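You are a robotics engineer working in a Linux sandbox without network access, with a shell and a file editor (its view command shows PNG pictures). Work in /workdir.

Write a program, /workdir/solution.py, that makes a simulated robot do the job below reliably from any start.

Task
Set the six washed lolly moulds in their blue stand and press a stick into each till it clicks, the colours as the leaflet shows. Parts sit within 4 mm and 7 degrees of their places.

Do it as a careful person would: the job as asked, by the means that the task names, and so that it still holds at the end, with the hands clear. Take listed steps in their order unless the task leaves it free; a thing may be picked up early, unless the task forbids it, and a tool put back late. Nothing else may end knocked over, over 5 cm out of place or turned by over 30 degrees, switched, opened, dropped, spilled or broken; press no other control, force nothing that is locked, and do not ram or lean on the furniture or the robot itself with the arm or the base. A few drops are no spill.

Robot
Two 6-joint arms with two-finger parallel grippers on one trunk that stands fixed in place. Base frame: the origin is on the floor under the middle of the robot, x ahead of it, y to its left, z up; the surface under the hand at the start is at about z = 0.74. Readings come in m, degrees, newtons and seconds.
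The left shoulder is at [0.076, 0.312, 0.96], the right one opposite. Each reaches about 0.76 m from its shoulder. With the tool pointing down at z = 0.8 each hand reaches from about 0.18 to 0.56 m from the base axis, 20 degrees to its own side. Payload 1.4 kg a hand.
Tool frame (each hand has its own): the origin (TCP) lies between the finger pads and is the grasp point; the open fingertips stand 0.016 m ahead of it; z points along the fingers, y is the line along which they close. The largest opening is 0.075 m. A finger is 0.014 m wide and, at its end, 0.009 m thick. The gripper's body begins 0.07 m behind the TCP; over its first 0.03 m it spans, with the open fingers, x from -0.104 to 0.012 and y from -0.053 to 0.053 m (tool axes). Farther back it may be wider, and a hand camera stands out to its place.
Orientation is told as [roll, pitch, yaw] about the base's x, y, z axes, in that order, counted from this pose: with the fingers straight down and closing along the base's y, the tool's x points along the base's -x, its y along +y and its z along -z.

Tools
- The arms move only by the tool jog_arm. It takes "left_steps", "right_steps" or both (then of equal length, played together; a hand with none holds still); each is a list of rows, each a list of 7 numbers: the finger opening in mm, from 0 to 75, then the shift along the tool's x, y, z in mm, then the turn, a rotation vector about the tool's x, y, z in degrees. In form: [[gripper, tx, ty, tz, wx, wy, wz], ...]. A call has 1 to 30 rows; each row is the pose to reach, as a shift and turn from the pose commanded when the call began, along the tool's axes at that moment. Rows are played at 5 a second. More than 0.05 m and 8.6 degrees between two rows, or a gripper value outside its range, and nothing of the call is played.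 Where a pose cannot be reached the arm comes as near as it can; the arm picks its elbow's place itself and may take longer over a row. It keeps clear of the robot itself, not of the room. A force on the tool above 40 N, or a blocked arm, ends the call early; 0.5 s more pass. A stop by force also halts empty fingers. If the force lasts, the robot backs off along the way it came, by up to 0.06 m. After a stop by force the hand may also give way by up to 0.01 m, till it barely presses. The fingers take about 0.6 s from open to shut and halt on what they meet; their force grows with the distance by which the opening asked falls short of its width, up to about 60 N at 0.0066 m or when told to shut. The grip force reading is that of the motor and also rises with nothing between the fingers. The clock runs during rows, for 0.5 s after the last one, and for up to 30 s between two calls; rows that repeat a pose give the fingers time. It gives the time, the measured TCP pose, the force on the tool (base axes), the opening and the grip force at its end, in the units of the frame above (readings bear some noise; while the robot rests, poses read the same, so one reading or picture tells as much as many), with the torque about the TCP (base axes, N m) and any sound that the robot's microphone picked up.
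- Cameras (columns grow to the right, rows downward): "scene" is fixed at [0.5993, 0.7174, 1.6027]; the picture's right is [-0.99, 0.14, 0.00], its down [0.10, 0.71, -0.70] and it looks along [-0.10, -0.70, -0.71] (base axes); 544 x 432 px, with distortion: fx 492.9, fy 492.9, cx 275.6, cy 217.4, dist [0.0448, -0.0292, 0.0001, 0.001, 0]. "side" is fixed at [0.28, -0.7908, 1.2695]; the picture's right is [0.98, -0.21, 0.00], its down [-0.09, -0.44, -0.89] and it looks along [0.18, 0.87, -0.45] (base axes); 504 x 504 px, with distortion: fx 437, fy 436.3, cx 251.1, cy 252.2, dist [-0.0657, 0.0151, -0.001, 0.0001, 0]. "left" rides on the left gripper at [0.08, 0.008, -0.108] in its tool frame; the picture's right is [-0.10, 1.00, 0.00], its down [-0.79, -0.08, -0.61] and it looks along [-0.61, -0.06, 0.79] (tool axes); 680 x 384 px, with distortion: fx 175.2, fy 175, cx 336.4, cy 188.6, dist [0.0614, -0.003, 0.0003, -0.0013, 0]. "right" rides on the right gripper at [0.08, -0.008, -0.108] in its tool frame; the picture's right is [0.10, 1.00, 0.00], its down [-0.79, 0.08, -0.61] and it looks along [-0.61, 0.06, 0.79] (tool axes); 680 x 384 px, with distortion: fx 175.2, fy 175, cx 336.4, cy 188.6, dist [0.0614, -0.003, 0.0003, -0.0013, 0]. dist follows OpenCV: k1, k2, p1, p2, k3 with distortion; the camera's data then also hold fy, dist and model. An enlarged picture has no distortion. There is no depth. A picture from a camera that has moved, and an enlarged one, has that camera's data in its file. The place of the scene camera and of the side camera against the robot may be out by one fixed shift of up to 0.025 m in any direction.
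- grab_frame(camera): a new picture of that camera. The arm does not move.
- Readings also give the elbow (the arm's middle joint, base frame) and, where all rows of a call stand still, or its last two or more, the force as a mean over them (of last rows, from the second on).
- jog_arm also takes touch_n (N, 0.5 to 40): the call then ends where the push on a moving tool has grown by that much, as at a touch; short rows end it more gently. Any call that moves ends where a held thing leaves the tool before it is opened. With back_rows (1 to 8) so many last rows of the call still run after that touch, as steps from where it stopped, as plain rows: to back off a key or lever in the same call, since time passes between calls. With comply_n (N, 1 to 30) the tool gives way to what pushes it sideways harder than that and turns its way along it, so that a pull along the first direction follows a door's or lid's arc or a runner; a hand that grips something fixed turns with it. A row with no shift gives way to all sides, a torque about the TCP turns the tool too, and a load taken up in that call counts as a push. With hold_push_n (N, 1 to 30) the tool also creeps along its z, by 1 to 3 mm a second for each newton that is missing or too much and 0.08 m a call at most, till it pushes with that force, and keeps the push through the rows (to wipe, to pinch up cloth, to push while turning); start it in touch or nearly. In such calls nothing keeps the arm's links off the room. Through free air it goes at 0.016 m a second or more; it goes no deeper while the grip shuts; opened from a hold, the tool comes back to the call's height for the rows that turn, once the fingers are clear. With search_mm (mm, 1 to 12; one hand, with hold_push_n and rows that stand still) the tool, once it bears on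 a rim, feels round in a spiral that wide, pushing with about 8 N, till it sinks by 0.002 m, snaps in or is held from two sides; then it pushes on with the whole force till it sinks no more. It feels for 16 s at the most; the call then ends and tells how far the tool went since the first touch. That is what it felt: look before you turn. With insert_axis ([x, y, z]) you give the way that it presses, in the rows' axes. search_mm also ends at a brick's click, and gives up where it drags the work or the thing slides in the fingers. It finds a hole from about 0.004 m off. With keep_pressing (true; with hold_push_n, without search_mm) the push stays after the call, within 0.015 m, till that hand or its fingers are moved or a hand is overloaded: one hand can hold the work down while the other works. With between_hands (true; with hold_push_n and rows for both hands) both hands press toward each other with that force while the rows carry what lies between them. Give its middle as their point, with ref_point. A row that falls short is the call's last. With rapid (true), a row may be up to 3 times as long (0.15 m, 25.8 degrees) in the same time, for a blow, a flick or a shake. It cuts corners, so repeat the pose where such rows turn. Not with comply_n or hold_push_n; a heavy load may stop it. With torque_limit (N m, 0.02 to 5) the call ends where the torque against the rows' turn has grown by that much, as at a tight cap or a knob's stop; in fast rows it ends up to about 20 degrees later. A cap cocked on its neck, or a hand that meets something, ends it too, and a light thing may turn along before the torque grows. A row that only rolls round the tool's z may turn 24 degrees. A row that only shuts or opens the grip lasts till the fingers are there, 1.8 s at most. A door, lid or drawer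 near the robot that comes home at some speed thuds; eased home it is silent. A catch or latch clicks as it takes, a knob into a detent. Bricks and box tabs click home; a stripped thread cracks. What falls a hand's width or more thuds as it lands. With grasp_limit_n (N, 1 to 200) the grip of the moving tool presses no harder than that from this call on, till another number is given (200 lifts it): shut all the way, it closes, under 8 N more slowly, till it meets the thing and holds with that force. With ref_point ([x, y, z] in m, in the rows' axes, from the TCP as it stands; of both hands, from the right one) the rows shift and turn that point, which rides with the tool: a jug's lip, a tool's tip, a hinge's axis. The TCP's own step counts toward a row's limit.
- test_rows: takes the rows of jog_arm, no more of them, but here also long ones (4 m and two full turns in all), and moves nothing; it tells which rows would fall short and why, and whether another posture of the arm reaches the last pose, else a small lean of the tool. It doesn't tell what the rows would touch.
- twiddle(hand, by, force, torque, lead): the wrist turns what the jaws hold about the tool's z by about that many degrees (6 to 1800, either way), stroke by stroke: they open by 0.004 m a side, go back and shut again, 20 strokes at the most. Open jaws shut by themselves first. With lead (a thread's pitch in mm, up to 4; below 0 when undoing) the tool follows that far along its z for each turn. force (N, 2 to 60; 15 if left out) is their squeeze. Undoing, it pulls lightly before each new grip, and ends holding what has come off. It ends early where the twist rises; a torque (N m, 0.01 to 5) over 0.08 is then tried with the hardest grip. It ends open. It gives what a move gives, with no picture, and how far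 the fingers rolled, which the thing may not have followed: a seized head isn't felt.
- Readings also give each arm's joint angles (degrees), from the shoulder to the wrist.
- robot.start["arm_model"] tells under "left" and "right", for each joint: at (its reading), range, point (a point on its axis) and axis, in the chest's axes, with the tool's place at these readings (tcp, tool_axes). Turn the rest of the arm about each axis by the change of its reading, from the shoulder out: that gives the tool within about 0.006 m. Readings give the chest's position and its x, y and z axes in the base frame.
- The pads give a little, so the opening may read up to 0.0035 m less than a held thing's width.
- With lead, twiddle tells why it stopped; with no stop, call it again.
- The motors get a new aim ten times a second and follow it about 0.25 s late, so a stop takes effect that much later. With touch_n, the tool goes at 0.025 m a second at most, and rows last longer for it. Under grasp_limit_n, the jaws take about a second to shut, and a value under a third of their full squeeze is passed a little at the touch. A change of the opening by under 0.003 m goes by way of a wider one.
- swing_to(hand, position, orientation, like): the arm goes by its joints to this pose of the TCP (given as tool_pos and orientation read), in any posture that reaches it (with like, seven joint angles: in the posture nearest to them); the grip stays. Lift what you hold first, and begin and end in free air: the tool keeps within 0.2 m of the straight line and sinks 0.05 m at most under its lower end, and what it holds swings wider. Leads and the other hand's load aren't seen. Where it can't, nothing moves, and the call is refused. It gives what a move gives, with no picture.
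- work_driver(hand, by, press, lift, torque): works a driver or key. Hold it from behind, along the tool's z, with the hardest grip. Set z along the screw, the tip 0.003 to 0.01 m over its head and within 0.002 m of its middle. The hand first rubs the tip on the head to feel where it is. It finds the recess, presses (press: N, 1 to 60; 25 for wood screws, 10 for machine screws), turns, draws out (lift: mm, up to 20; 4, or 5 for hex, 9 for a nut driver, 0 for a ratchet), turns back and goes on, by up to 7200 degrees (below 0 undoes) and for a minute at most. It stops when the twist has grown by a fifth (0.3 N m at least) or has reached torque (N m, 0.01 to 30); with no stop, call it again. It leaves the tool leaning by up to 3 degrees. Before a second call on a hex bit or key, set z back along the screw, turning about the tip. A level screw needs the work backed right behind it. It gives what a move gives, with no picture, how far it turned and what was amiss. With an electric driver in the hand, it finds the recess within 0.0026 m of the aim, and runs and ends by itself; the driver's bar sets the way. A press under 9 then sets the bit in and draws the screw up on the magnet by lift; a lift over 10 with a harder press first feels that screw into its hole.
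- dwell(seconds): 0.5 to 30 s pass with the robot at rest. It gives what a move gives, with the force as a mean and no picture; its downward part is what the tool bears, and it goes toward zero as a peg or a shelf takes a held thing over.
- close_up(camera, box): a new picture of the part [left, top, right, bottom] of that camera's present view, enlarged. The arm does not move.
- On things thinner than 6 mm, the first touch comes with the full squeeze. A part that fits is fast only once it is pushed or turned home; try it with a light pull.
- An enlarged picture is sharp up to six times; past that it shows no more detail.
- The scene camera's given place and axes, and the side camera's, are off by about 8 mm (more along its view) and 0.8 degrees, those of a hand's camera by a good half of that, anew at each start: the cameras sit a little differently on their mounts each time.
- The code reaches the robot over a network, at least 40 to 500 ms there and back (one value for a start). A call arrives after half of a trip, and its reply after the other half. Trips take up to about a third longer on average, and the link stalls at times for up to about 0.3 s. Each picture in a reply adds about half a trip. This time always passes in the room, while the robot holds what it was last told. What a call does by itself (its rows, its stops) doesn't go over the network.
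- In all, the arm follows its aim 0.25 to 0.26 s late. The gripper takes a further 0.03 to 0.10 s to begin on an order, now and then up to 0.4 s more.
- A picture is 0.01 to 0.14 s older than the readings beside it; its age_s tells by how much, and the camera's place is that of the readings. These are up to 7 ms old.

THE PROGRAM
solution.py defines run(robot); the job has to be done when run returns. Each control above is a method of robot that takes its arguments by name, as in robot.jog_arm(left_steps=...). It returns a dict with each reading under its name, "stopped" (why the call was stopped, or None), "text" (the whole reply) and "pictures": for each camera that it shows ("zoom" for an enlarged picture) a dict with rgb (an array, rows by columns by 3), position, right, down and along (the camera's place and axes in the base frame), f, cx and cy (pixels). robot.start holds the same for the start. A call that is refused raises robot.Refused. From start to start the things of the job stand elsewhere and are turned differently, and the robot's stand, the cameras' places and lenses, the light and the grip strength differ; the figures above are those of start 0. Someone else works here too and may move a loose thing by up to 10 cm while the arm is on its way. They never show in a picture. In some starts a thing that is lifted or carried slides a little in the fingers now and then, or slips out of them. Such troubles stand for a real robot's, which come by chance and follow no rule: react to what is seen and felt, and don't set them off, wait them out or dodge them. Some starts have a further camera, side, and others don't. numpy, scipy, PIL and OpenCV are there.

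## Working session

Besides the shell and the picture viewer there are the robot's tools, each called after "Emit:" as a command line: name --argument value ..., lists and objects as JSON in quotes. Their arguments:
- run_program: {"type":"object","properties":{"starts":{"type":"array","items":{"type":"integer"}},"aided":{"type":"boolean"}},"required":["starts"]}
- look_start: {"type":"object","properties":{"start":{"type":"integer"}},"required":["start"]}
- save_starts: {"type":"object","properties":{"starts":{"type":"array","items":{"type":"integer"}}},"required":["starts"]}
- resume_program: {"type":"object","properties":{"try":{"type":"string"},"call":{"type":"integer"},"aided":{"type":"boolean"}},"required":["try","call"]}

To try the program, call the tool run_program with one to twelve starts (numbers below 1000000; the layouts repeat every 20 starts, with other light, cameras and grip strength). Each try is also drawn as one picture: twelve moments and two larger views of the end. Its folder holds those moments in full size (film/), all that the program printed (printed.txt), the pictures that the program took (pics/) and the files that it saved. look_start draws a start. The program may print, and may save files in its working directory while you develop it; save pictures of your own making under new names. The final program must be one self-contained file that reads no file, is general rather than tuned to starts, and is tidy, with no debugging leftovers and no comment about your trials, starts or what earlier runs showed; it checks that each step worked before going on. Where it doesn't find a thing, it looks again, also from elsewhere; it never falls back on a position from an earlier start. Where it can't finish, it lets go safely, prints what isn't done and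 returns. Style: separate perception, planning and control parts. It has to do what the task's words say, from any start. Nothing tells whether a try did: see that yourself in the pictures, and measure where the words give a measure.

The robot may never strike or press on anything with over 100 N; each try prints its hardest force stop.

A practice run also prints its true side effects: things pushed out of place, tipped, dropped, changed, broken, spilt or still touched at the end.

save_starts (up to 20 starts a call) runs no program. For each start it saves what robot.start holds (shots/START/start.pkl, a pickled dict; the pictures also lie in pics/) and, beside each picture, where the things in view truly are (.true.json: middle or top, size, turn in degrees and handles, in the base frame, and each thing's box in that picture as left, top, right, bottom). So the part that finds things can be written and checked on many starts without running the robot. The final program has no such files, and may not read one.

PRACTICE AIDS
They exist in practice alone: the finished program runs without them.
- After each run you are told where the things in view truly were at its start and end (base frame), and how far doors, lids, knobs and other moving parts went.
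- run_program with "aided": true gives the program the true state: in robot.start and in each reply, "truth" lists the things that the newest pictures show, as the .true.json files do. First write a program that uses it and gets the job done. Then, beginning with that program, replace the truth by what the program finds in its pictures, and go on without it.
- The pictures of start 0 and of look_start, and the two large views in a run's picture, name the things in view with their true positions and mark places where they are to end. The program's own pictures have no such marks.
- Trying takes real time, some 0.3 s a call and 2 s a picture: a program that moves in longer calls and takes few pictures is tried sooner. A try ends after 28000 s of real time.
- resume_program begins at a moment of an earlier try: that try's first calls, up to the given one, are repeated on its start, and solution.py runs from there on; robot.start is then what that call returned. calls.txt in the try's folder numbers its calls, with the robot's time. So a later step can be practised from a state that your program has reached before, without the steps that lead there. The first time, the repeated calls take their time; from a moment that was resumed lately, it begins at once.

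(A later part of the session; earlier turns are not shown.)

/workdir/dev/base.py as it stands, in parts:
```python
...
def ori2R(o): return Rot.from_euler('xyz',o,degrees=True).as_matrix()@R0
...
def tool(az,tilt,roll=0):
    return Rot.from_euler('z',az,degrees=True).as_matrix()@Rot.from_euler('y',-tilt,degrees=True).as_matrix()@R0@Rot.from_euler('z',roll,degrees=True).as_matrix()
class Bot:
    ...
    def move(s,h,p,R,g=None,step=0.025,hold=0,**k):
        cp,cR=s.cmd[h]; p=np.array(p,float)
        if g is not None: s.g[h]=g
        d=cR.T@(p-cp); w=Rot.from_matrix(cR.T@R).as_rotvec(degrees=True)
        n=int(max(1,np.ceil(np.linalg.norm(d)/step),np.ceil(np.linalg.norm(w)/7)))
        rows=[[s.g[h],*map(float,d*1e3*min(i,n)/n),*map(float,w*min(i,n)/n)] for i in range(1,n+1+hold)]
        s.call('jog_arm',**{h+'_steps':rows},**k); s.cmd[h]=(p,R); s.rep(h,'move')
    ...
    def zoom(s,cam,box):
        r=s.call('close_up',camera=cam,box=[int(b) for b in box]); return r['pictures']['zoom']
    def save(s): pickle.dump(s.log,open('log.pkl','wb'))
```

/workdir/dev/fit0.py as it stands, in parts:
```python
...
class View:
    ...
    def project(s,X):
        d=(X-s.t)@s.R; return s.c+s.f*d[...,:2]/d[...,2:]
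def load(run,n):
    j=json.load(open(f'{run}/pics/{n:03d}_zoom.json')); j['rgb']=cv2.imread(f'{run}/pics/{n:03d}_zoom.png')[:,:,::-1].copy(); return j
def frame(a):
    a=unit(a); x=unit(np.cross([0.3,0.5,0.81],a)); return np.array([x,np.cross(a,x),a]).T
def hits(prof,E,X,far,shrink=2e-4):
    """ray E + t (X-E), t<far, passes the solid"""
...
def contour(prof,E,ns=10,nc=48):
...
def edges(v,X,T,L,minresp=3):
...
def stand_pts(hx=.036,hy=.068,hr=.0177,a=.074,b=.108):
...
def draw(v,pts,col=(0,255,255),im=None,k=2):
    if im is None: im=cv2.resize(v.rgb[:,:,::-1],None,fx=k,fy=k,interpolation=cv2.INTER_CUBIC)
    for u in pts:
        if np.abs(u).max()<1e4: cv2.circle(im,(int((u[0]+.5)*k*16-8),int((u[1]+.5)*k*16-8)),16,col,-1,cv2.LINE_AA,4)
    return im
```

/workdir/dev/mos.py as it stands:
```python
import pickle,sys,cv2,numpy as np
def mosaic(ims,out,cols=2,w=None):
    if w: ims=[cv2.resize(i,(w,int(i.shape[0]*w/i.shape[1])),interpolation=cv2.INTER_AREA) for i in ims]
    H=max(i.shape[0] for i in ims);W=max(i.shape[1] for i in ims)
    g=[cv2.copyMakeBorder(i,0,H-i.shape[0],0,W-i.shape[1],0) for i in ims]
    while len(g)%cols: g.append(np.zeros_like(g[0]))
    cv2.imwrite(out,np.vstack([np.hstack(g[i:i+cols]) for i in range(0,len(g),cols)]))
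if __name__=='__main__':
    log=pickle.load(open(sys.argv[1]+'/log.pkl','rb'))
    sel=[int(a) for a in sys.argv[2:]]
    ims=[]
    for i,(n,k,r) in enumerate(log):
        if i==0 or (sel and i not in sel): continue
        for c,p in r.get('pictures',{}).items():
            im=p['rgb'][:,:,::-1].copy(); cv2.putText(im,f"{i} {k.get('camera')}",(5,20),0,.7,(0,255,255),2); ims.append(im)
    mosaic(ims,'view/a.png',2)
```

View /workdir/view/b.png

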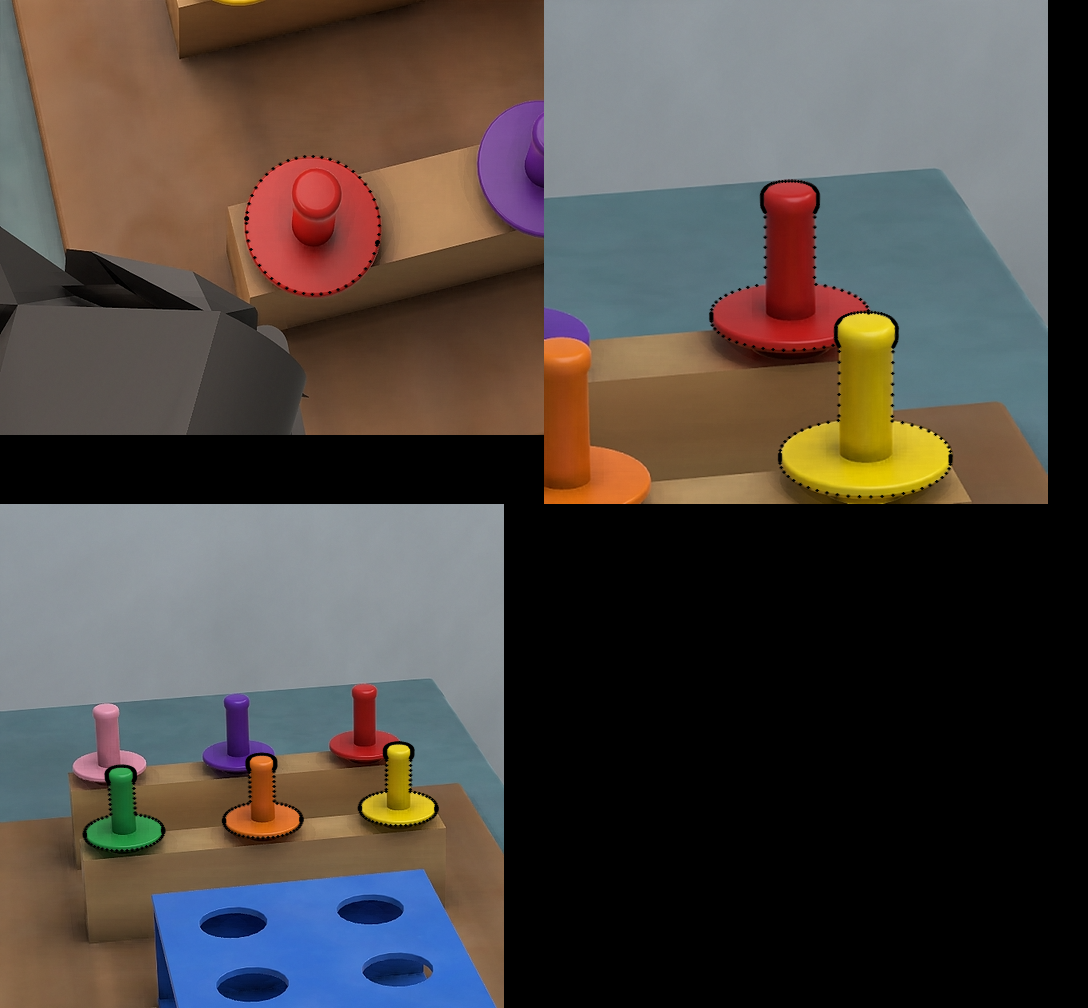

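```bash
cd /workdir; cat >> dev/fit0.py <<'E'
MOULD=np.array([(0,11),(2,13.15),(56,16.3),(56,21.5),(59,21.5),(59,16.5),(85,18.0)])*1e-3
STICK=np.array([(-39.3,22.2),(-36.8,22.2),(-36.8,6.9),(-6.6,6.9),(-4.5,7.8),(-1.3,7.8),(0,6.9)])*1e-3
def scene_bodies():
    B=[(MOULD,np.array([x-.0425,y,.7715]),frame([1,0,0])) for x in(.413,.583) for y in(.175,.25,.325)]
    return B+[(STICK,np.array([x,y,.85]),np.eye(3)) for x in(.405,.485,.565) for y in(-.21,-.31)]
def scene_pts(eye,B,stand=True):
    P=[];T=[]
    if stand:
        p,t=stand_pts(); P.append(p+[.485,-.01,.816]);T.append(t)
    for prof,p,R in B:
        E=R.T@(eye-p);x,t=contour(prof,E,6,32);k=~hits(prof,E,x,10,2e-5);P.append(x[k]@R.T+p);T.append(t[k]@R.T)
    P=np.vstack(P);T=np.vstack(T);k=np.ones(len(P),bool)
    for prof,p,R in B: k&=~hits(prof,R.T@(eye-p),(P-p)@R,.999,3e-4)
    return P[k],T[k]
def pnp(v,B,stand=True):
    R0_,t0=v.R.copy(),v.t.copy()
    g=np.sqrt((cv2.Sobel(v.img,-1,1,0)**2+cv2.Sobel(v.img,-1,0,1)**2).sum(2)); g=cv2.GaussianBlur(np.minimum(g,150),(0,0),2.5); g-=cv2.GaussianBlur(g,(0,0),12)
    P,T=scene_pts(v.t,B,stand); u=v.project(P); H,W=g.shape
    k=((P-v.t)@v.R[:,2]>.03)&(u[:,0]>-50)&(u[:,0]<W+50)&(u[:,1]>-50)&(u[:,1]<H+50); P=P[k]
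    cand=[]
    for a in np.arange(-8,8.1,.7):
        for b in np.arange(-8,8.1,.7):
            for c in(-4,-2,0,2,4):
                v.R=R0_@Rot.from_rotvec([a,b,c],degrees=True).as_matrix(); u=v.project(P).round().astype(int); k=(u[:,0]>=0)&(u[:,0]<W)&(u[:,1]>=0)&(u[:,1]<H)
                cand.append((g[u[k,1],u[k,0]].sum(),a,b,c))
    cand.sort(reverse=True); best=None
    for _,a,b,c in cand[:40:5]:
        v.R=R0_@Rot.from_rotvec([a,b,c],degrees=True).as_matrix(); v.t=t0.copy()
        for L in(12,12,8,8,5,5,3,3,2,2):
            P,T=scene_pts(v.t,B,stand); u,n,ok=edges(v,P,T,L,4); P,u,n=P[ok],u[ok],n[ok]
            for _ in range(3):
                d=(P-v.t)@v.R; r=((u-v.project(P))*n).sum(1)
                gq=(np.c_[n,-(n*d[:,:2]).sum(1)/d[:,2]]*v.f/d[:,2:])@v.R.T
                J=-np.c_[gq,np.cross(P-v.t,gq)]; w=1/(1+(r/max(.5,L/4))**2)
                x=np.linalg.solve(J.T@(J*w[:,None])+np.diag([1e6]*3+[1e4]*3),J.T@(w*r))
                v.t=v.t+x[:3]; v.R=Rot.from_rotvec(x[3:]).as_matrix()@v.R
        sc=(np.abs(r)<.7).sum()
        if best is None or sc>best[0]: best=(sc,len(r),v.R.copy(),v.t.copy(),P)
    v.R,v.t=best[2],best[3]
    return best[0],best[1],R0_,t0,best[4]
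E
cat > dev/g4.py <<'E'
import sys; sys.path.insert(0,'dev')
from fit0 import *; from mos import mosaic; from base import ori2R
log=pickle.load(open(sys.argv[1]+'/log.pkl','rb')); ims=[]; last=log[0][2]; out=[]
for i,(n,k,r) in enumerate(log):
    if 'left_tool_pos' in r: last=r
    if n!='close_up' or k['camera'] not in('left','right'): continue
    h=k['camera']; v=View(r['pictures']['zoom']); sc,m,R0_,t0,P=pnp(v,scene_bodies())
    dR=v.R@R0_.T; Rt=ori2R(last[h+'_orientation']); p=np.array(last[h+'_tool_pos'])
    w=Rot.from_matrix(dR).as_rotvec(degrees=True)
    print(i,h,sc,m,'q',np.round(last[h+'_joint angles']),'dcam',np.round((v.t-t0)*1e3,1),'dtcp',np.round((v.t+dR@(p-t0)-p)*1e3,1),'rot base',np.round(w,2),'tool',np.round(Rt.T@w,2))
    out.append((i,h,sc,m,last,R0_,t0,v.R,v.t))
    ims.append(draw(v,v.project(P),k=1))
mosaic(ims[:12],'view/a.png',3,w=500); pickle.dump(out,open(sys.argv[1]+'/pnp.pkl','wb'))
E
python3 dev/g4.py runs/003_start4
```

```text
2 right 852 1045 q [ 25.  -0.   0. 109.  37.  93.   4.] dcam [-4.1  1.7 -0.8] dtcp [-3.6 -0.1 -1.4] rot base [ 1.78  1.06 -1.5 ] tool [-0.83  0.38  2.4 ]
4 right 543 705 q [ 30.  19.   0. 104.  22.  91.   2.] dcam [-3.3 -0.6 -0.8] dtcp [-2.2 -3.  -1.6] rot base [ 1.38  1.22 -1.79] tool [-0.45  0.45  2.49]
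6 right 286 402 q [ 30.  23.   0. 109.  13.  91.   2.] dcam [-3.2 -0.9 -0.2] dtcp [-2.2 -3.2 -1.1] rot base [ 1.4   1.3  -1.77] tool [-0.49  0.51  2.51]
27 right 356 399 q [38. 49.  0. 49. 44. 90.  0.] dcam [-2.2 -2.1 -2.1] dtcp [-1.  -4.1 -3.5] rot base [ 1.04  1.75 -1.57] tool [-0.52  0.75  2.4 ]
29 right 332 414 q [38. 50.  0. 65. 27. 90.  0.] dcam [-3.4 -1.4 -1.5] dtcp [-2.1 -3.5 -2.9] rot base [ 0.9   1.62 -1.59] tool [-0.36  0.73  2.3 ]
32 right 430 540 q [ 13.  21.   0. 101.  30.  97.  12.] dcam [-1.2  2.7  0.2] dtcp [-1.6  0.9 -0.7] rot base [ 1.96  0.55 -1.7 ] tool [-0.85  0.55  2.46]
34 left 493 523 q [  9.   1.   0. 124.  26.  94.   8.] dcam [ 7.7  5.5 -5.2] dtcp [  4.5   6.8 -12.2] rot base [1.18 3.22 0.04] tool [-1.04  3.22  0.53]
36 left 429 475 q [ 10.  10.   0. 133.   8.  95.   8.] dcam [ 8.4  5.8 -5.4] dtcp [  5.2   7.1 -12.3] rot base [1.18 3.19 0.03] tool [-1.03  3.2   0.55]
38 left 258 262 q [ 6. 42.  0. 81. 26. 93.  6.] dcam [ 7.4  4.  -4.9] dtcp [  4.    5.  -12.5] rot base [ 1.1   3.52 -0.04] tool [-0.94  3.51  0.59]
40 left 225 276 q [24. 21.  0. 93. 26. 90. -0.] dcam [ 6.   6.8 -5.3] dtcp [  4.7   9.1 -13.4] rot base [2.6  2.68 0.33] tool [-1.18  3.52  0.55]
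```

View /workdir/view/a.png

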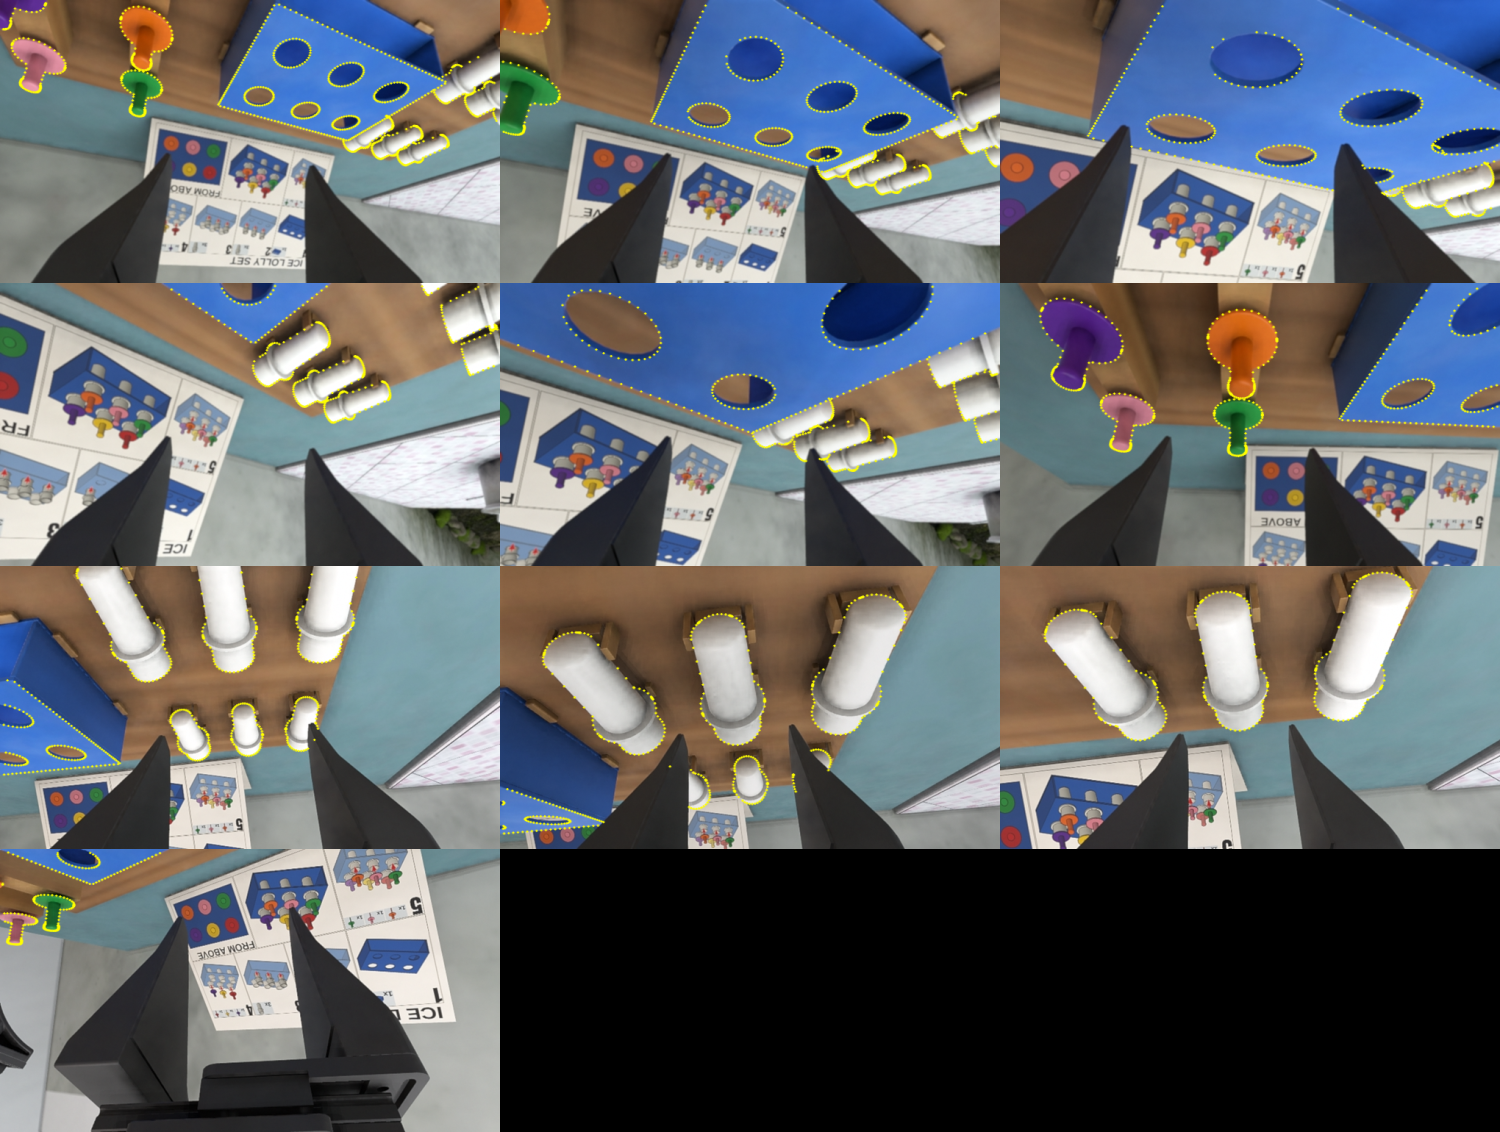

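```bash
cd /workdir; cat > dev/e2.py <<'E'
def run(robot):
    b=Bot(robot); b.rep=lambda *a:None
    B=[170,40,510,232]
    try:
        for h,sg in(('right',-1),('left',1)):
            b.move(h,[0.40,sg*0.16,0.99],tool(-sg*20,10)); b.zoom(h,[0,0,680,384]); b.zoom(h,B)
            b.move(h,[0.40,sg*0.16,0.93],tool(-sg*10,-5))
            for g in (75,36,10):
                b.move(h,*b.cmd[h],g=g,hold=3); b.zoom(h,[190,130,490,300]); b.zoom(h,[270,140,410,219])
            b.g[h]=75
            for p,az,t,r in (([.45,.08,.90],28,35,0),([.52,-.06,.92],38,40,0),([.42,.0,.95],60,35,-50),([.44,.0,.95],50,50,0),([.45,.1,.95],40,25,50),([.5,.25,.92],0,30,0),([.56,.28,.91],20,35,0),([.42,.2,.91],-10,25,0)):
                b.move(h,[p[0],sg*p[1],p[2]],tool(-sg*az,t,-sg*r)); b.zoom(h,B)
            b.move(h,[0.35,sg*0.35,1.0],tool(0,10))
    finally: b.save()
E
cat dev/base.py dev/e2.py > solution.py
```

```text
(no output)
```

Emit:
run_program --starts '[4,1,7,11]' --aided true

```text
start 4: the program ran to its end; ended at 80 s after 60 calls; force stops 0; side effects: none; picture: runs/004_start4/film.png
truly, at the start (base frame, m): lolly mould middle [0.583, 0.325, 0.771], turned -90.0 degrees; lolly mould middle [0.583, 0.25, 0.771], turned -90.0 degrees; lolly mould middle [0.583, 0.175, 0.771], turned -90.0 degrees; lolly mould middle [0.413, 0.325, 0.771], turned -90.0 degrees; lolly mould middle [0.413, 0.25, 0.771], turned -90.0 degrees; lolly mould middle [0.413, 0.175, 0.771], turned -90.0 degrees; lolly stick middle [0.405, -0.31, 0.802], turned -90.0 degrees; lolly stick middle [0.405, -0.21, 0.802], turned -90.0 degrees; lolly stick middle [0.485, -0.31, 0.802], turned -90.0 degrees; lolly stick middle [0.565, -0.21, 0.802], turned -90.0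 degrees; lolly stick middle [0.565, -0.31, 0.802], turned -90.0 degrees; lolly stick middle [0.485, -0.21, 0.802], turned -90.0 degrees
truly, at the end (base frame, m): lolly mould middle [0.583, 0.325, 0.771], turned -90.0 degrees; lolly mould middle [0.583, 0.25, 0.771], turned -90.0 degrees; lolly mould middle [0.583, 0.175, 0.771], turned -90.0 degrees; lolly mould middle [0.413, 0.325, 0.771], turned -90.0 degrees; lolly mould middle [0.413, 0.25, 0.771], turned -90.0 degrees; lolly mould middle [0.413, 0.175, 0.771], turned -90.0 degrees; lolly stick middle [0.405, -0.31, 0.802], turned -90.0 degrees; lolly stick middle [0.405, -0.21, 0.802], turned -90.0 degrees; lolly stick middle [0.485, -0.31, 0.802], turned -90.0 degrees; lolly stick middle [0.565, -0.21, 0.802], turned -90.0 degrees; lolly stick middle [0.565, -0.31, 0.802], turned -90.0 degrees; lolly stick middle [0.485, -0.21, 0.802], turned -90.0 degrees; wooden draining board middle [0.505, -0.01, 0.771], turned -90.0 degrees; mould stand middle [0.485, -0.01, 0.783], turned -90.0 degrees

start 1: the program ran to its end; ended at 60 s after 60 calls; force stops 0; side effects: none; picture: runs/004_start1/film.png
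truly, at the start (base frame, m): lolly mould middle [0.583, 0.325, 0.771], turned -90.0 degrees; lolly mould middle [0.583, 0.25, 0.771], turned -90.0 degrees; lolly mould middle [0.583, 0.175, 0.771], turned -90.0 degrees; lolly mould middle [0.413, 0.325, 0.771], turned -90.0 degrees; lolly mould middle [0.413, 0.25, 0.771], turned -90.0 degrees; lolly mould middle [0.413, 0.175, 0.771], turned -90.0 degrees; lolly stick middle [0.405, -0.31, 0.802], turned -90.0 degrees; lolly stick middle [0.405, -0.21, 0.802], turned -90.0 degrees; lolly stick middle [0.485, -0.31, 0.802], turned -90.0 degrees; lolly stick middle [0.565, -0.21, 0.802], turned -90.0 degrees; lolly stick middle [0.565, -0.31, 0.802], turned -90.0 degrees; lolly stick middle [0.485, -0.21, 0.802], turned -90.0 degrees
truly, at the end (base frame, m): lolly mould middle [0.583, 0.325, 0.771], turned -90.0 degrees; lolly mould middle [0.583, 0.25, 0.771], turned -90.0 degrees; lolly mould middle [0.583, 0.175, 0.771], turned -90.0 degrees; lolly mould middle [0.413, 0.325, 0.771], turned -90.0 degrees; lolly mould middle [0.413, 0.25, 0.771], turned -90.0 degrees; lolly mould middle [0.413, 0.175, 0.771], turned -90.0 degrees; lolly stick middle [0.405, -0.31, 0.802], turned -90.0 degrees; lolly stick middle [0.405, -0.21, 0.802], turned -90.0 degrees; lolly stick middle [0.485, -0.31, 0.802], turned -90.0 degrees; lolly stick middle [0.565, -0.21, 0.802], turned -90.0 degrees; lolly stick middle [0.565, -0.31, 0.802], turned -90.0 degrees; lolly stick middle [0.485, -0.21, 0.802], turned -90.0 degrees; wooden draining board middle [0.505, -0.01, 0.771], turned -90.0 degrees; mould stand middle [0.485, -0.01, 0.783], turned -90.0 degrees

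start 7: the program ran to its end; ended at 59 s after 60 calls; force stops 1, the hardest at 44 N; side effects: none; picture: runs/004_start7/film.png
truly, at the start (base frame, m): lolly mould middle [0.583, 0.325, 0.771], turned -90.0 degrees; lolly mould middle [0.583, 0.25, 0.771], turned -90.0 degrees; lolly mould middle [0.583, 0.175, 0.771], turned -90.0 degrees; lolly mould middle [0.413, 0.325, 0.771], turned -90.0 degrees; lolly mould middle [0.413, 0.25, 0.771], turned -90.0 degrees; lolly mould middle [0.413, 0.175, 0.771], turned -90.0 degrees; lolly stick middle [0.405, -0.31, 0.802], turned -90.0 degrees; lolly stick middle [0.405, -0.21, 0.802], turned -90.0 degrees; lolly stick middle [0.485, -0.31, 0.802], turned -90.0 degrees; lolly stick middle [0.565, -0.21, 0.802], turned -90.0 degrees; lolly stick middle [0.565, -0.31, 0.802], turned -90.0 degrees; lolly stick middle [0.485, -0.21, 0.802], turned -90.0 degrees; mould stand middle [0.485, -0.01, 0.783], turned -90.0 degrees; wooden draining board middle [0.505, -0.01, 0.771], turned -90.0 degrees
truly, at the end (base frame, m): lolly mould middle [0.583, 0.325, 0.771], turned -90.0 degrees; lolly mould middle [0.583, 0.25, 0.771], turned -90.0 degrees; lolly mould middle [0.583, 0.175, 0.771], turned -90.0 degrees; lolly mould middle [0.413, 0.325, 0.771], turned -90.0 degrees; lolly mould middle [0.413, 0.25, 0.771], turned -90.0 degrees; lolly mould middle [0.413, 0.175, 0.771], turned -90.0 degrees; lolly stick middle [0.406, -0.311, 0.802], turned -76.0 degrees; lolly stick middle [0.404, -0.211, 0.802], turned -69.0 degrees; lolly stick middle [0.485, -0.31, 0.802], turned -90.0 degrees; lolly stick middle [0.565, -0.21, 0.802], turned -90.0 degrees; lolly stick middle [0.565, -0.31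, 0.802], turned -90.0 degrees; lolly stick middle [0.485, -0.21, 0.802], turned -90.0 degrees; mould stand middle [0.485, -0.01, 0.783], turned -90.0 degrees; wooden draining board middle [0.505, -0.01, 0.771], turned -90.0 degrees

start 11: the program ran to its end; ended at 68 s after 60 calls; force stops 0; side effects: none; picture: runs/004_start11/film.png
truly, at the start (base frame, m): lolly mould middle [0.583, 0.325, 0.771], turned -90.0 degrees; lolly mould middle [0.583, 0.25, 0.771], turned -90.0 degrees; lolly mould middle [0.583, 0.175, 0.771], turned -90.0 degrees; lolly mould middle [0.413, 0.325, 0.771], turned -90.0 degrees; lolly mould middle [0.413, 0.25, 0.771], turned -90.0 degrees; lolly mould middle [0.413, 0.175, 0.771], turned -90.0 degrees; lolly stick middle [0.405, -0.31, 0.802], turned -90.0 degrees; lolly stick middle [0.405, -0.21, 0.802], turned -90.0 degrees; lolly stick middle [0.485, -0.31, 0.802], turned -90.0 degrees; lolly stick middle [0.565, -0.21, 0.802], turned -90.0 degrees; lolly stick middle [0.565, -0.31, 0.802], turned -90.0 degrees; lolly stick middle [0.485, -0.21, 0.802], turned -90.0 degrees
truly, at the end (base frame, m): lolly mould middle [0.583, 0.325, 0.771], turned -90.0 degrees; lolly mould middle [0.583, 0.25, 0.771], turned -90.0 degrees; lolly mould middle [0.583, 0.175, 0.771], turned -90.0 degrees; lolly mould middle [0.413, 0.325, 0.771], turned -90.0 degrees; lolly mould middle [0.413, 0.25, 0.771], turned -90.0 degrees; lolly mould middle [0.413, 0.175, 0.771], turned -90.0 degrees; lolly stick middle [0.405, -0.31, 0.802], turned -90.0 degrees; lolly stick middle [0.405, -0.21, 0.802], turned -90.0 degrees; lolly stick middle [0.485, -0.31, 0.802], turned -90.0 degrees; lolly stick middle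 [0.565, -0.21, 0.802], turned -90.0 degrees; lolly stick middle [0.565, -0.31, 0.802], turned -90.0 degrees; lolly stick middle [0.485, -0.21, 0.802], turned -90.0 degrees; wooden draining board middle [0.505, -0.01, 0.771], turned -90.0 degrees; mould stand middle [0.485, -0.01, 0.783], turned -90.0 degrees
```

```bash
cd /workdir; ls runs; python3 dev/mos.py runs/004_start4 2 3 6 7 9 10 12 13
```

```text
002_start4
003_start4
004_start1
004_start11
004_start4
004_start7
```

View /workdir/view/a.png

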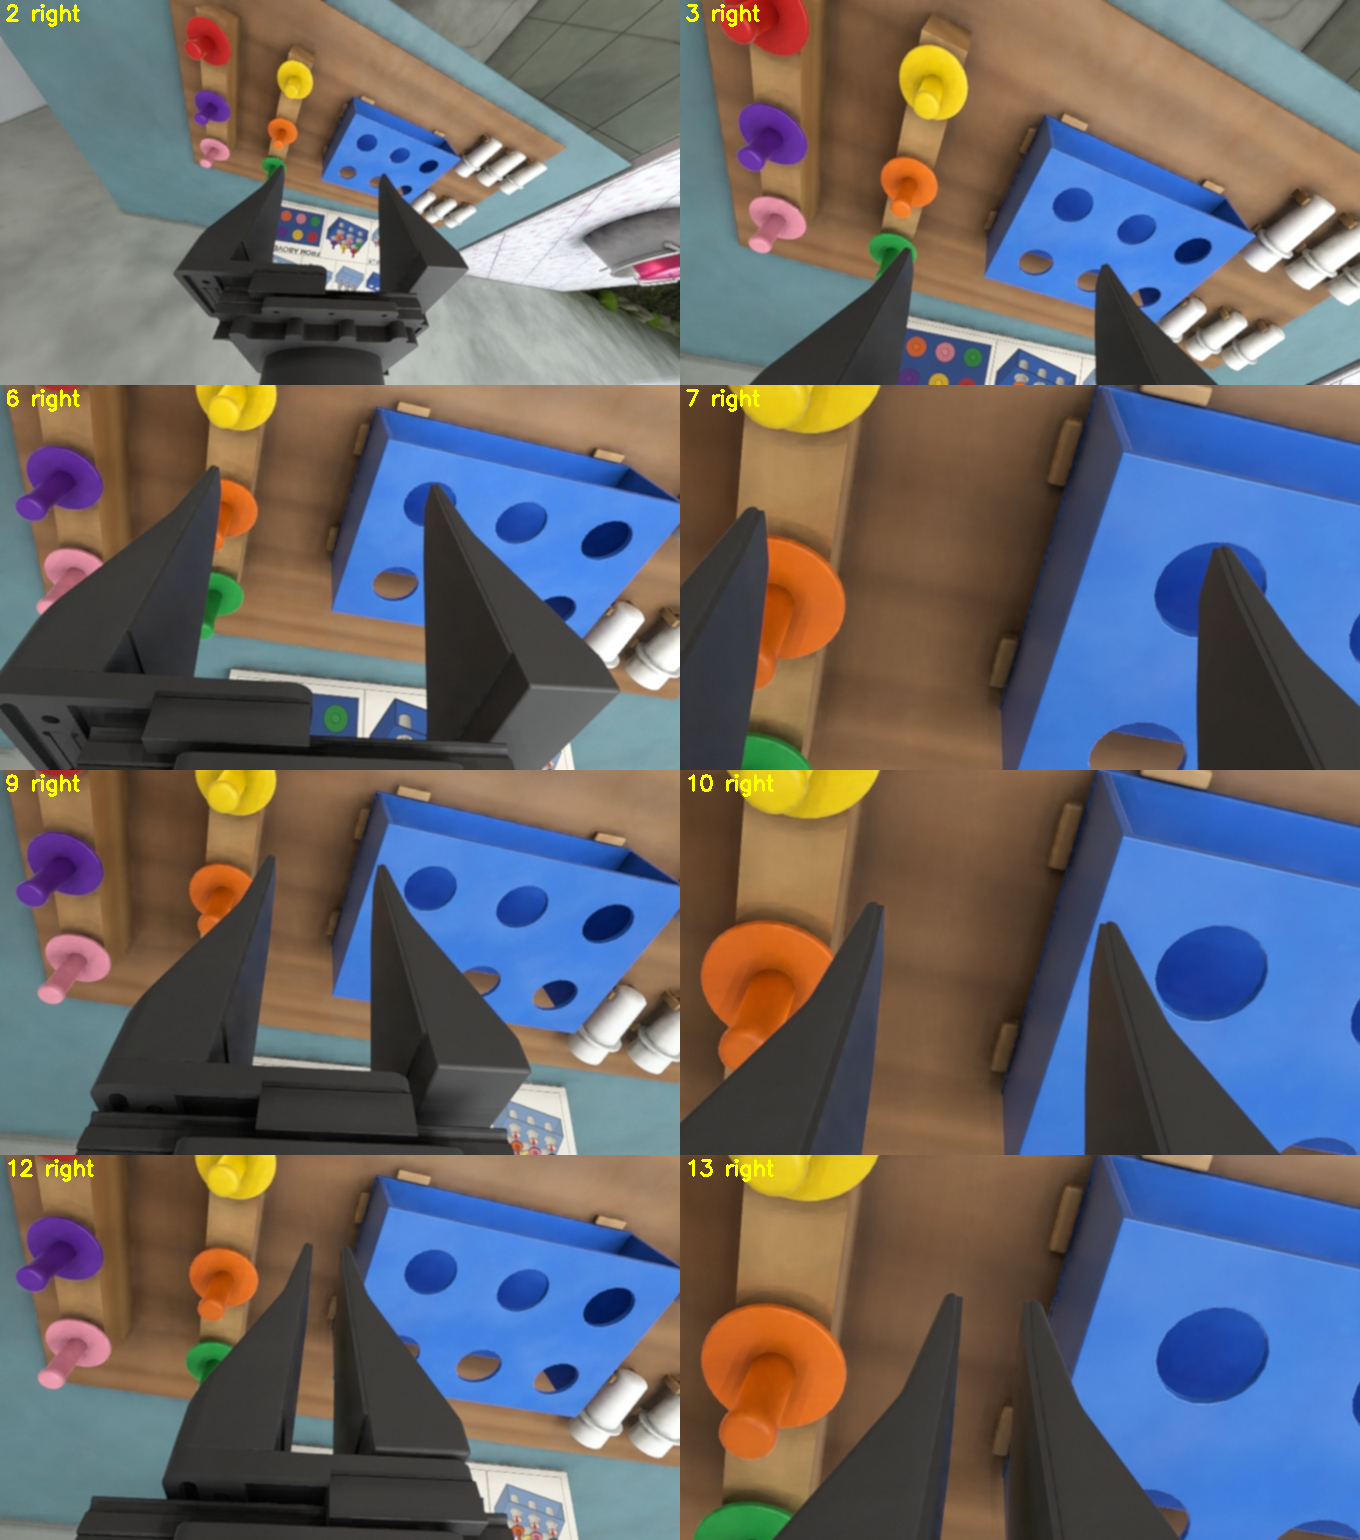

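```bash
cd /workdir; python3 - <<'E'
import pickle
log=pickle.load(open('runs/004_start7/log.pkl','rb'))
for i,(n,k,r) in enumerate(log):
    if n=='jog_arm' and i<32: print(i,list(k)[0],r['left_tool_pos'],r['right_tool_pos'],r['right_orientation'],r['right_ft_force'],r['stopped'])
for i,(n,k,r) in enumerate(log):
    if r['stopped']: print(i,[l for l in r['text'].split('\n') if not l.startswith(('left_','right_','chest'))])
E
(python3 dev/g4.py runs/004_start4 > /tmp/o4 & python3 dev/g4.py runs/004_start1 > /tmp/o1; wait; python3 dev/g4.py runs/004_start11 > /tmp/o11); cut -c1-170 /tmp/o1
```

```text
1 right_steps [0.3144, 0.1151, 0.9912] [0.4, -0.16, 0.9906] [0.2, -10.3, 20.2] [-5.9, -2.3, -3.4] None
4 right_steps [0.3145, 0.1151, 0.9912] [0.4013, -0.1605, 0.9305] [-0.3, 4.7, 10.6] [-7.7, -2.4, -2.3] None
5 right_steps [0.3145, 0.1151, 0.9912] [0.4014, -0.1605, 0.9304] [-0.2, 4.7, 10.6] [-5.9, -1.8, -0.1] None
8 right_steps [0.3145, 0.1151, 0.9912] [0.4013, -0.1606, 0.9302] [0.0, 4.8, 10.5] [0.0, 0.1, 1.8] None
11 right_steps [0.3145, 0.1151, 0.9912] [0.4014, -0.1608, 0.9304] [-0.1, 4.7, 10.4] [0.8, -0.4, 0.6] None
14 right_steps [0.3145, 0.1151, 0.9912] [0.45, -0.0809, 0.8995] [0.0, -34.5, 27.7] [3.9, 2.5, 0.6] None
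16 right_steps [0.3145, 0.1151, 0.9912] [0.5214, 0.0592, 0.9215] [0.2, -40.2, 37.4] [-9.8, -7.1, -1.7] None
18 right_steps [0.3145, 0.115, 0.9912] [0.4895, 0.0402, 0.9271] [-12.1, -37.8, 63.7] [6.1, 4.9, -0.1] None
20 right_steps [0.3145, 0.1151, 0.9912] [0.5022, 0.0284, 0.9204] [27.8, -41.5, -12.6] [4.9, 4.5, -0.6] None
22 right_steps [0.3145, 0.115, 0.9912] [0.4432, -0.0469, 0.9015] [25.4, 4.3, -56.3] [0.4, 1.1, 0.2] None
24 right_steps [0.3145, 0.115, 0.9912] [0.3694, -0.1723, 0.8324] [10.1, -10.4, -47.1] [3.8, 2.2, -0.8] None
26 right_steps [0.3145, 0.1151, 0.9912] [0.378, -0.2152, 0.8068] [17.2, -15.3, -32.6] [2.3, 3.6, 1.7] stopped in row 3 (right hand): the force on the tool passed its limit at 44 N (the readings are from after the stop); the commanded pose is now the measured one
28 right_steps [0.3145, 0.1151, 0.9912] [0.3422, -0.0743, 0.8732] [5.5, -1.4, -56.3] [-3.9, -2.4, -0.5] None
30 right_steps [0.3145, 0.1151, 0.9912] [0.2017, -0.1641, 0.957] [9.3, 12.3, -45.5] [2.9, 1.3, 1.6] None
31 left_steps [0.3988, 0.161, 0.9903] [0.2016, -0.1645, 0.957] [9.2, 12.3, -45.5] [0.7, 0.1, -0.2] None
26 ['time_s: 25.8', "right joints allow a turn about the tool's z of: [80.0, -170.0]", 'stops so far: 1, the hardest at 44 N', 'stopped in row 3 (right hand): the force on the tool passed its limit at 44 N (the readings are from after the stop); the commanded pose is now the measured one']
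2 right 1124 1298 q [22. 22.  0. 76. 73. 90.  2.] dcam [ 3.5 -0.3 -2.1] dtcp [ 4.6  1.7 -0.1] rot base [ 1.91 -0.4  -0.62] tool [-1.52 -1.03  0.9 ]
3 right 1001 1162 q [22. 22.  0. 76. 73. 90.  2.] dcam [ 3.3 -0.7 -2.8] dtcp [ 4.5  1.3 -0.7] rot base [ 1.89 -0.46 -0.63] tool [-1.48 -1.09  0.9 ]
6 right 499 633 q [21. 37.  0. 68. 80. 89. 10.] dcam [ 3.7 -1.3 -4.6] dtcp [ 5.8  1.  -2.8] rot base [ 1.7  -0.91 -0.88] tool [-1.57 -1.21  0.75]
7 right 113 161 q [21. 37.  0. 68. 80. 89. 10.] dcam [ 3.3 -0.9 -5.2] dtcp [ 5.6  1.1 -3.4] rot base [ 1.51 -1.02 -0.81] tool [-1.36 -1.28  0.71]
9 right 616 756 q [21. 37.  0. 68. 80. 89. 10.] dcam [ 3.5 -1.2 -4.2] dtcp [ 5.5  1.  -2.6] rot base [ 1.65 -0.85 -0.86] tool [-1.54 -1.14  0.74]
10 right 147 188 q [21. 37.  0. 68. 80. 89. 10.] dcam [ 3.  -0.5 -5. ] dtcp [ 5.3  1.2 -3.2] rot base [ 1.37 -1.01 -0.79] tool [-1.23 -1.24  0.69]
12 right 683 820 q [21. 37.  0. 68. 80. 89. 11.] dcam [ 3.7 -1.4 -4.4] dtcp [ 5.6  0.6 -2.8] rot base [ 1.64 -0.8  -0.98] tool [-1.55 -1.08  0.85]
13 right 155 200 q [21. 37.  0. 68. 80. 89. 11.] dcam [ 3.4 -1.5 -5.2] dtcp [ 5.6  0.4 -3.5] rot base [ 1.52 -0.93 -0.85] tool [-1.4  -1.18  0.74]
15 right 576 695 q [ 30.  20.   0. 104.  22.  91.   2.] dcam [ 4.3 -2.  -0.8] dtcp [ 4.4 -0.8  1.2] rot base [ 1.68 -0.06 -0.01] tool [-1.2  -0.83  0.83]
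17 right 381 423 q [38. 47.  0. 59. 34. 90.  0.] dcam [ 6.  -1.1 -1.7] dtcp [ 5.6 -0.1  0.2] rot base [1.43 0.19 0.15] tool [-1.05 -0.72  0.69]
19 right 632 714 q [ 41.  18.   0.  97.  31.  79. -66.] dcam [ 0.6  2.3 -2.4] dtcp [-0.3  3.8  0.6] rot base [1.4  0.76 0.07] tool [-0.1  -1.41  0.73]
21 right 550 633 q [ 35.  16.   0. 105.  10.  78. -10.] dcam [2.6 1.7 0.4] dtcp [1.4 2.7 2.5] rot base [1.24 0.11 0.64] tool [-1.06 -0.88  0.25]
23 right 706 856 q [21. 23.  0. 86. 47. 82. 32.] dcam [ 3.8 -2.8 -0.7] dtcp [ 4.5 -1.8  0.7] rot base [ 1.34 -0.47 -0.38] tool [-1.24 -0.41  0.65]
25 right 392 434 q [ 7. 21.  0. 95. 34. 93.  7.] dcam [ 4.4 -3.2 -0.7] dtcp [ 5.2 -1.7  1.4] rot base [ 1.75 -0.86 -0.03] tool [-1.51 -0.85  0.89]
27 right 258 282 q [  0.  31.   0.  85.  31.  79. -16.] dcam [ 3.6 -2.5 -0.4] dtcp [ 4.5 -1.7  3.1] rot base [ 1.72 -1.   -0.18] tool [-0.95 -1.52  0.9 ]
29 right 655 745 q [ 18.  12.   0. 108.  37. 101.  25.] dcam [ 4.3 -3.  -0.9] dtcp [ 5.  -1.5  0.2] rot base [ 1.64 -0.68 -0.11] tool [-1.52 -0.4   0.84]
32 left 1278 1488 q [22. 22.  0. 75. 73. 90.  2.] dcam [ 3.3  0.8 -0.4] dtcp [ 0.1  4.1 -4.8] rot base [0.98 2.41 1.13] tool [-0.3  2.6 -1.1]
33 left 886 1032 q [22. 22.  0. 75. 73. 90.  2.] dcam [ 3.1  0.8 -0.7] dtcp [-0.1  4.1 -5. ] rot base [1.01 2.36 1.07] tool [-0.33  2.57 -1.03]
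36 left 441 511 q [21. 37.  0. 68. 80. 89. 10.] dcam [ 4.9 -0.8  0.2] dtcp [ 1.4  2.8 -2.4] rot base [1.24 1.89 0.97] tool [-0.81  2.08 -1.04]
37 left 162 168 q [21. 37.  0. 68. 80. 89. 10.] dcam [ 4.  -3.3 -0.6] dtcp [ 0.9  1.3 -3.1] rot base [1.7  1.7  1.06] tool [-1.28  1.97 -1.17]
39 left 501 581 q [21. 37.  0. 68. 80. 89. 11.] dcam [ 4.9 -0.2  0.1] dtcp [ 1.3  3.3 -2.4] rot base [1.2  1.88 0.92] tool [-0.77  2.06 -0.98]
40 left 151 170 q [21. 37.  0. 68. 80. 89. 11.] dcam [ 4.8 -1.   0.1] dtcp [ 1.3  2.8 -2.5] rot base [1.33 1.87 0.96] tool [-0.9   2.08 -1.04]
42 left 517 605 q [21. 37.  0. 68. 80. 89. 11.] dcam [ 4.9 -0.2  0.1] dtcp [ 1.4  3.4 -2.4] rot base [1.2  1.9  0.99] tool [-0.77  2.08 -1.05]
43 left 158 176 q [21. 37.  0. 68. 80. 89. 11.] dcam [ 5.  -1.7  0.1] dtcp [ 1.5  2.5 -2.6] rot base [1.49 1.92 1.03] tool [-1.04  2.16 -1.11]
45 left 730 887 q [ 30.  20.   0. 104.  22.  91.   2.] dcam [ 2.4  3.4 -4.1] dtcp [  1.4   6.3 -10.4] rot base [1.04 2.71 1.1 ] tool [-0.34  2.88 -1.1 ]
47 left 473 545 q [38. 46.  0. 61. 33. 90.  0.] dcam [ 3.3  4.8 -5.2] dtcp [  3.2   7.4 -12. ] rot base [1.51 2.66 0.99] tool [-0.32  3.03 -1.02]
49 left 723 858 q [ 41.  18.   0.  97.  32.  79. -66.] dcam [ 2.1  7.5 -9.1] dtcp [  1.    9.7 -12.9] rot base [2.09 2.91 1.08] tool [ 2.87  1.67 -1.73]
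51 left 706 872 q [ 35.  16.   0. 105.  10.  79. -10.] dcam [ 0.7  3.3 -6.1] dtcp [  1.2   4.5 -13.2] rot base [1.5 3.1 0.6] tool [ 0.47  3.13 -1.47]
53 left 656 800 q [21. 23.  0. 86. 47. 82. 32.] dcam [ 3.6  0.3 -2.5] dtcp [ 0.6  3.5 -7.6] rot base [1.05 2.47 0.98] tool [-1.78  1.89 -1.21]
55 left 289 310 q [ 7. 21.  0. 96. 33. 93.  6.] dcam [ 4.6 -2.8 -2.1] dtcp [ 1.6 -0.5 -8.7] rot base [0.09 3.1  1.03] tool [-0.61  3.09 -0.88]
57 left 242 255 q [ -0.  31.   0.  85.  30.  79. -16.] dcam [ 2.9 -3.4 -2.6] dtcp [ 1.1 -1.6 -9.2] rot base [-0.4   3.38  1.03] tool [ 0.63  3.05 -1.71]
59 left 481 533 q [ 17.  12.   0. 108.  37. 101.  25.] dcam [ 4.2  1.  -2.6] dtcp [ 1.2  3.5 -7.4] rot base [0.53 2.43 0.93] tool [-1.24  2.3  -0.46]
```

```bash
cd /workdir; cat > dev/g5.py <<'E'
import sys; sys.path.insert(0,'dev')
from fit0 import *; from kin import Kin, ori2R
log=pickle.load(open('runs/004_start7/log.pkl','rb'))
for i in(18,20,22): print(i,[l for l in log[i][2]['text'].split('\n') if not l.startswith(('left_','right_','chest'))],[k for k in log[i][2] if not k.startswith(('left_','right_','chest'))])
for run in('004_start4','004_start1','004_start11'):
    log=pickle.load(open(f'runs/{run}/log.pkl','rb')); out=pickle.load(open(f'runs/{run}/pnp.pkl','rb'))
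    for h in('left','right'):
        K=Kin(log[0][2],h); rows=[]
        for (i,hh,sc,m,last,R0_,t0,R,t) in out:
            if hh!=h or sc<230: continue
            q=np.radians(np.array(last[h+'_joint angles'])[K.idx]); p,Rt,P,A=K.fk(q,True)
            pr=np.array(last[h+'_tool_pos'])
            Jq=np.vstack([np.cross(A,t0-P).T,A.T])
            Jm=np.block([[Rt,np.zeros((3,3))],[np.zeros((3,3)),Rt]])
            # gravity torque proxies
            com=p-0.13*Rt[:,2]-0.044*Rt[:,0]; tau=np.cross(com-P,[0,0,-1])@np.eye(3); tau=(tau*A).sum(1)
            rows.append((i,np.hstack([Jq,Jm,Jq*tau]),np.r_[t-t0,Rot.from_matrix(R@R0_.T).as_rotvec()],np.linalg.norm(p-pr)))
        for name,sg in(('mount',np.r_[[1e-6]*6,[.01]*3,[.05]*3,[1e-6]*6]),('q+mount',np.r_[[.02]*6,[.004]*3,[.008]*3,[1e-6]*6]),('q+mount+sag',np.r_[[.02]*6,[.004]*3,[.008]*3,[.1]*6])):
            W=np.r_[[1/.0007]*3,[1/.003]*3]
            J=np.vstack([r[1]*W[:,None] for r in rows]); y=np.concatenate([r[2]*W for r in rows])
            x=np.linalg.solve(J.T@J+np.diag(1/sg**2),J.T@y); e=np.array([r[2]-r[1]@x for r in rows])
            print(run,h,name,'rms mm',np.round(np.sqrt((e[:,:3]**2).mean(0))*1e3,1),'deg',np.round(np.degrees(np.sqrt((e[:,3:]**2).mean(0))),2),'max',np.round(np.abs(e[:,:3]).max()*1e3,1))
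        print('   dq',np.round(np.degrees(x[:6]),1),'mount',np.round(x[6:9]*1e3,1),np.round(np.degrees(x[9:12]),1),'sag',np.round(x[12:],3),'fk err',np.round(max(r[3] for r in rows)*1e3,1))
E
python3 dev/g5.py
```

```text
18 ['time_s: 16.1', 'right hand out of reach, approached as far as the arm can: row 4 (row 4: the arm would meet the other arm; short by 0.011 m and 6.0 degrees)', "right joints allow a turn about the tool's z of: [140.0, 0.0]"] ['stopped', 'text', 'time_s', 'right hand out of reach, approached as far as the arm can', "right joints allow a turn about the tool's z of", 'truth', 'pictures']
20 ['time_s: 18.7', "right joints allow a turn about the tool's z of: [80.0, -30.0]"] ['stopped', 'text', 'time_s', "right joints allow a turn about the tool's z of", 'truth', 'pictures']
22 ['time_s: 21.5', "right joints allow a turn about the tool's z of: [30.0, -210.0]"] ['stopped', 'text', 'time_s', "right joints allow a turn about the tool's z of", 'truth', 'pictures']
004_start4 left mount rms mm [3.2 4.  4.1] deg [0.84 1.13 0.45] max 9.5
004_start4 left q+mount rms mm [1.9 2.6 1.8] deg [0.22 0.33 0.12] max 6.3
004_start4 left q+mount+sag rms mm [1.9 2.6 1.2] deg [0.27 0.14 0.12] max 6.2
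   dq [-0.7  4.3 -5.5  3.8  0.8 -0.9] mount [-0.9  2.1  5.8] [ 0.2 -0.   0.1] sag [ 0.    -0.057  0.127  0.055 -0.033  0.   ] fk err 0.6
004_start4 right mount rms mm [1.5 1.7 1.4] deg [0.32 0.19 0.11] max 4.3
004_start4 right q+mount rms mm [0.7 0.6 0.6] deg [0.25 0.21 0.1 ] max 1.5
004_start4 right q+mount+sag rms mm [0.6 0.6 0.5] deg [0.23 0.12 0.1 ] max 1.5
   dq [-0.8 -0.6 -0.6  0.1 -0.7  1.6] mount [0.7 2.7 0.7] [-0.4  0.   0.2] sag [ 0.     0.017  0.05   0.071  0.002 -0.   ] fk err 0.7
004_start1 left mount rms mm [2.7 3.7 3.2] deg [0.64 0.99 0.37] max 9.3
004_start1 left q+mount rms mm [1.7 2.4 1.4] deg [0.15 0.37 0.15] max 5.3
004_start1 left q+mount+sag rms mm [1.6 2.4 0.9] deg [0.23 0.16 0.14] max 5.2
   dq [-0.7  3.2 -4.2  2.9  0.5  0.4] mount [-0.9 -2.   2.4] [ 0.5 -0.2  0. ] sag [ 0.    -0.049  0.113  0.078 -0.025  0.001] fk err 0.7
004_start1 right mount rms mm [0.9 1.1 1.1] deg [0.35 0.37 0.14] max 2.1
004_start1 right q+mount rms mm [0.5 0.7 0.8] deg [0.17 0.18 0.12] max 1.7
004_start1 right q+mount+sag rms mm [0.4 0.6 0.5] deg [0.14 0.12 0.12] max 1.3
   dq [-0.6 -1.1  0.3 -0.9 -1.3  0.2] mount [-3.2 -1.   3.1] [-0.2 -0.5  0.1] sag [0.    0.028 0.017 0.089 0.03  0.   ] fk err 0.7
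004_start11 left mount rms mm [1.1 1.1 1.5] deg [0.33 0.4  0.24] max 3.3
004_start11 left q+mount rms mm [0.6 0.9 1.1] deg [0.25 0.26 0.11] max 2.3
004_start11 left q+mount+sag rms mm [0.6 0.9 0.7] deg [0.13 0.21 0.11] max 2.0
   dq [ 0.4 -1.7  0.5 -1.3  0.4 -1.2] mount [ 0.9 -1.1 -1.7] [0.2 0.1 0.2] sag [0.    0.035 0.017 0.132 0.05  0.   ] fk err 0.8
004_start11 right mount rms mm [1.  1.3 1.5] deg [0.55 0.48 0.19] max 3.1
004_start11 right q+mount rms mm [0.6 1.1 1.1] deg [0.21 0.18 0.14] max 2.3
004_start11 right q+mount+sag rms mm [0.6 1.1 0.7] deg [0.14 0.16 0.14] max 2.0
   dq [-0.5 -1.4  0.8 -0.7 -2.1 -4.1] mount [-2.1 -0.6 -4.5] [-0.2 -0.4 -0.6] sag [ 0.     0.038 -0.007  0.115  0.034  0.   ] fk err 0.8
```

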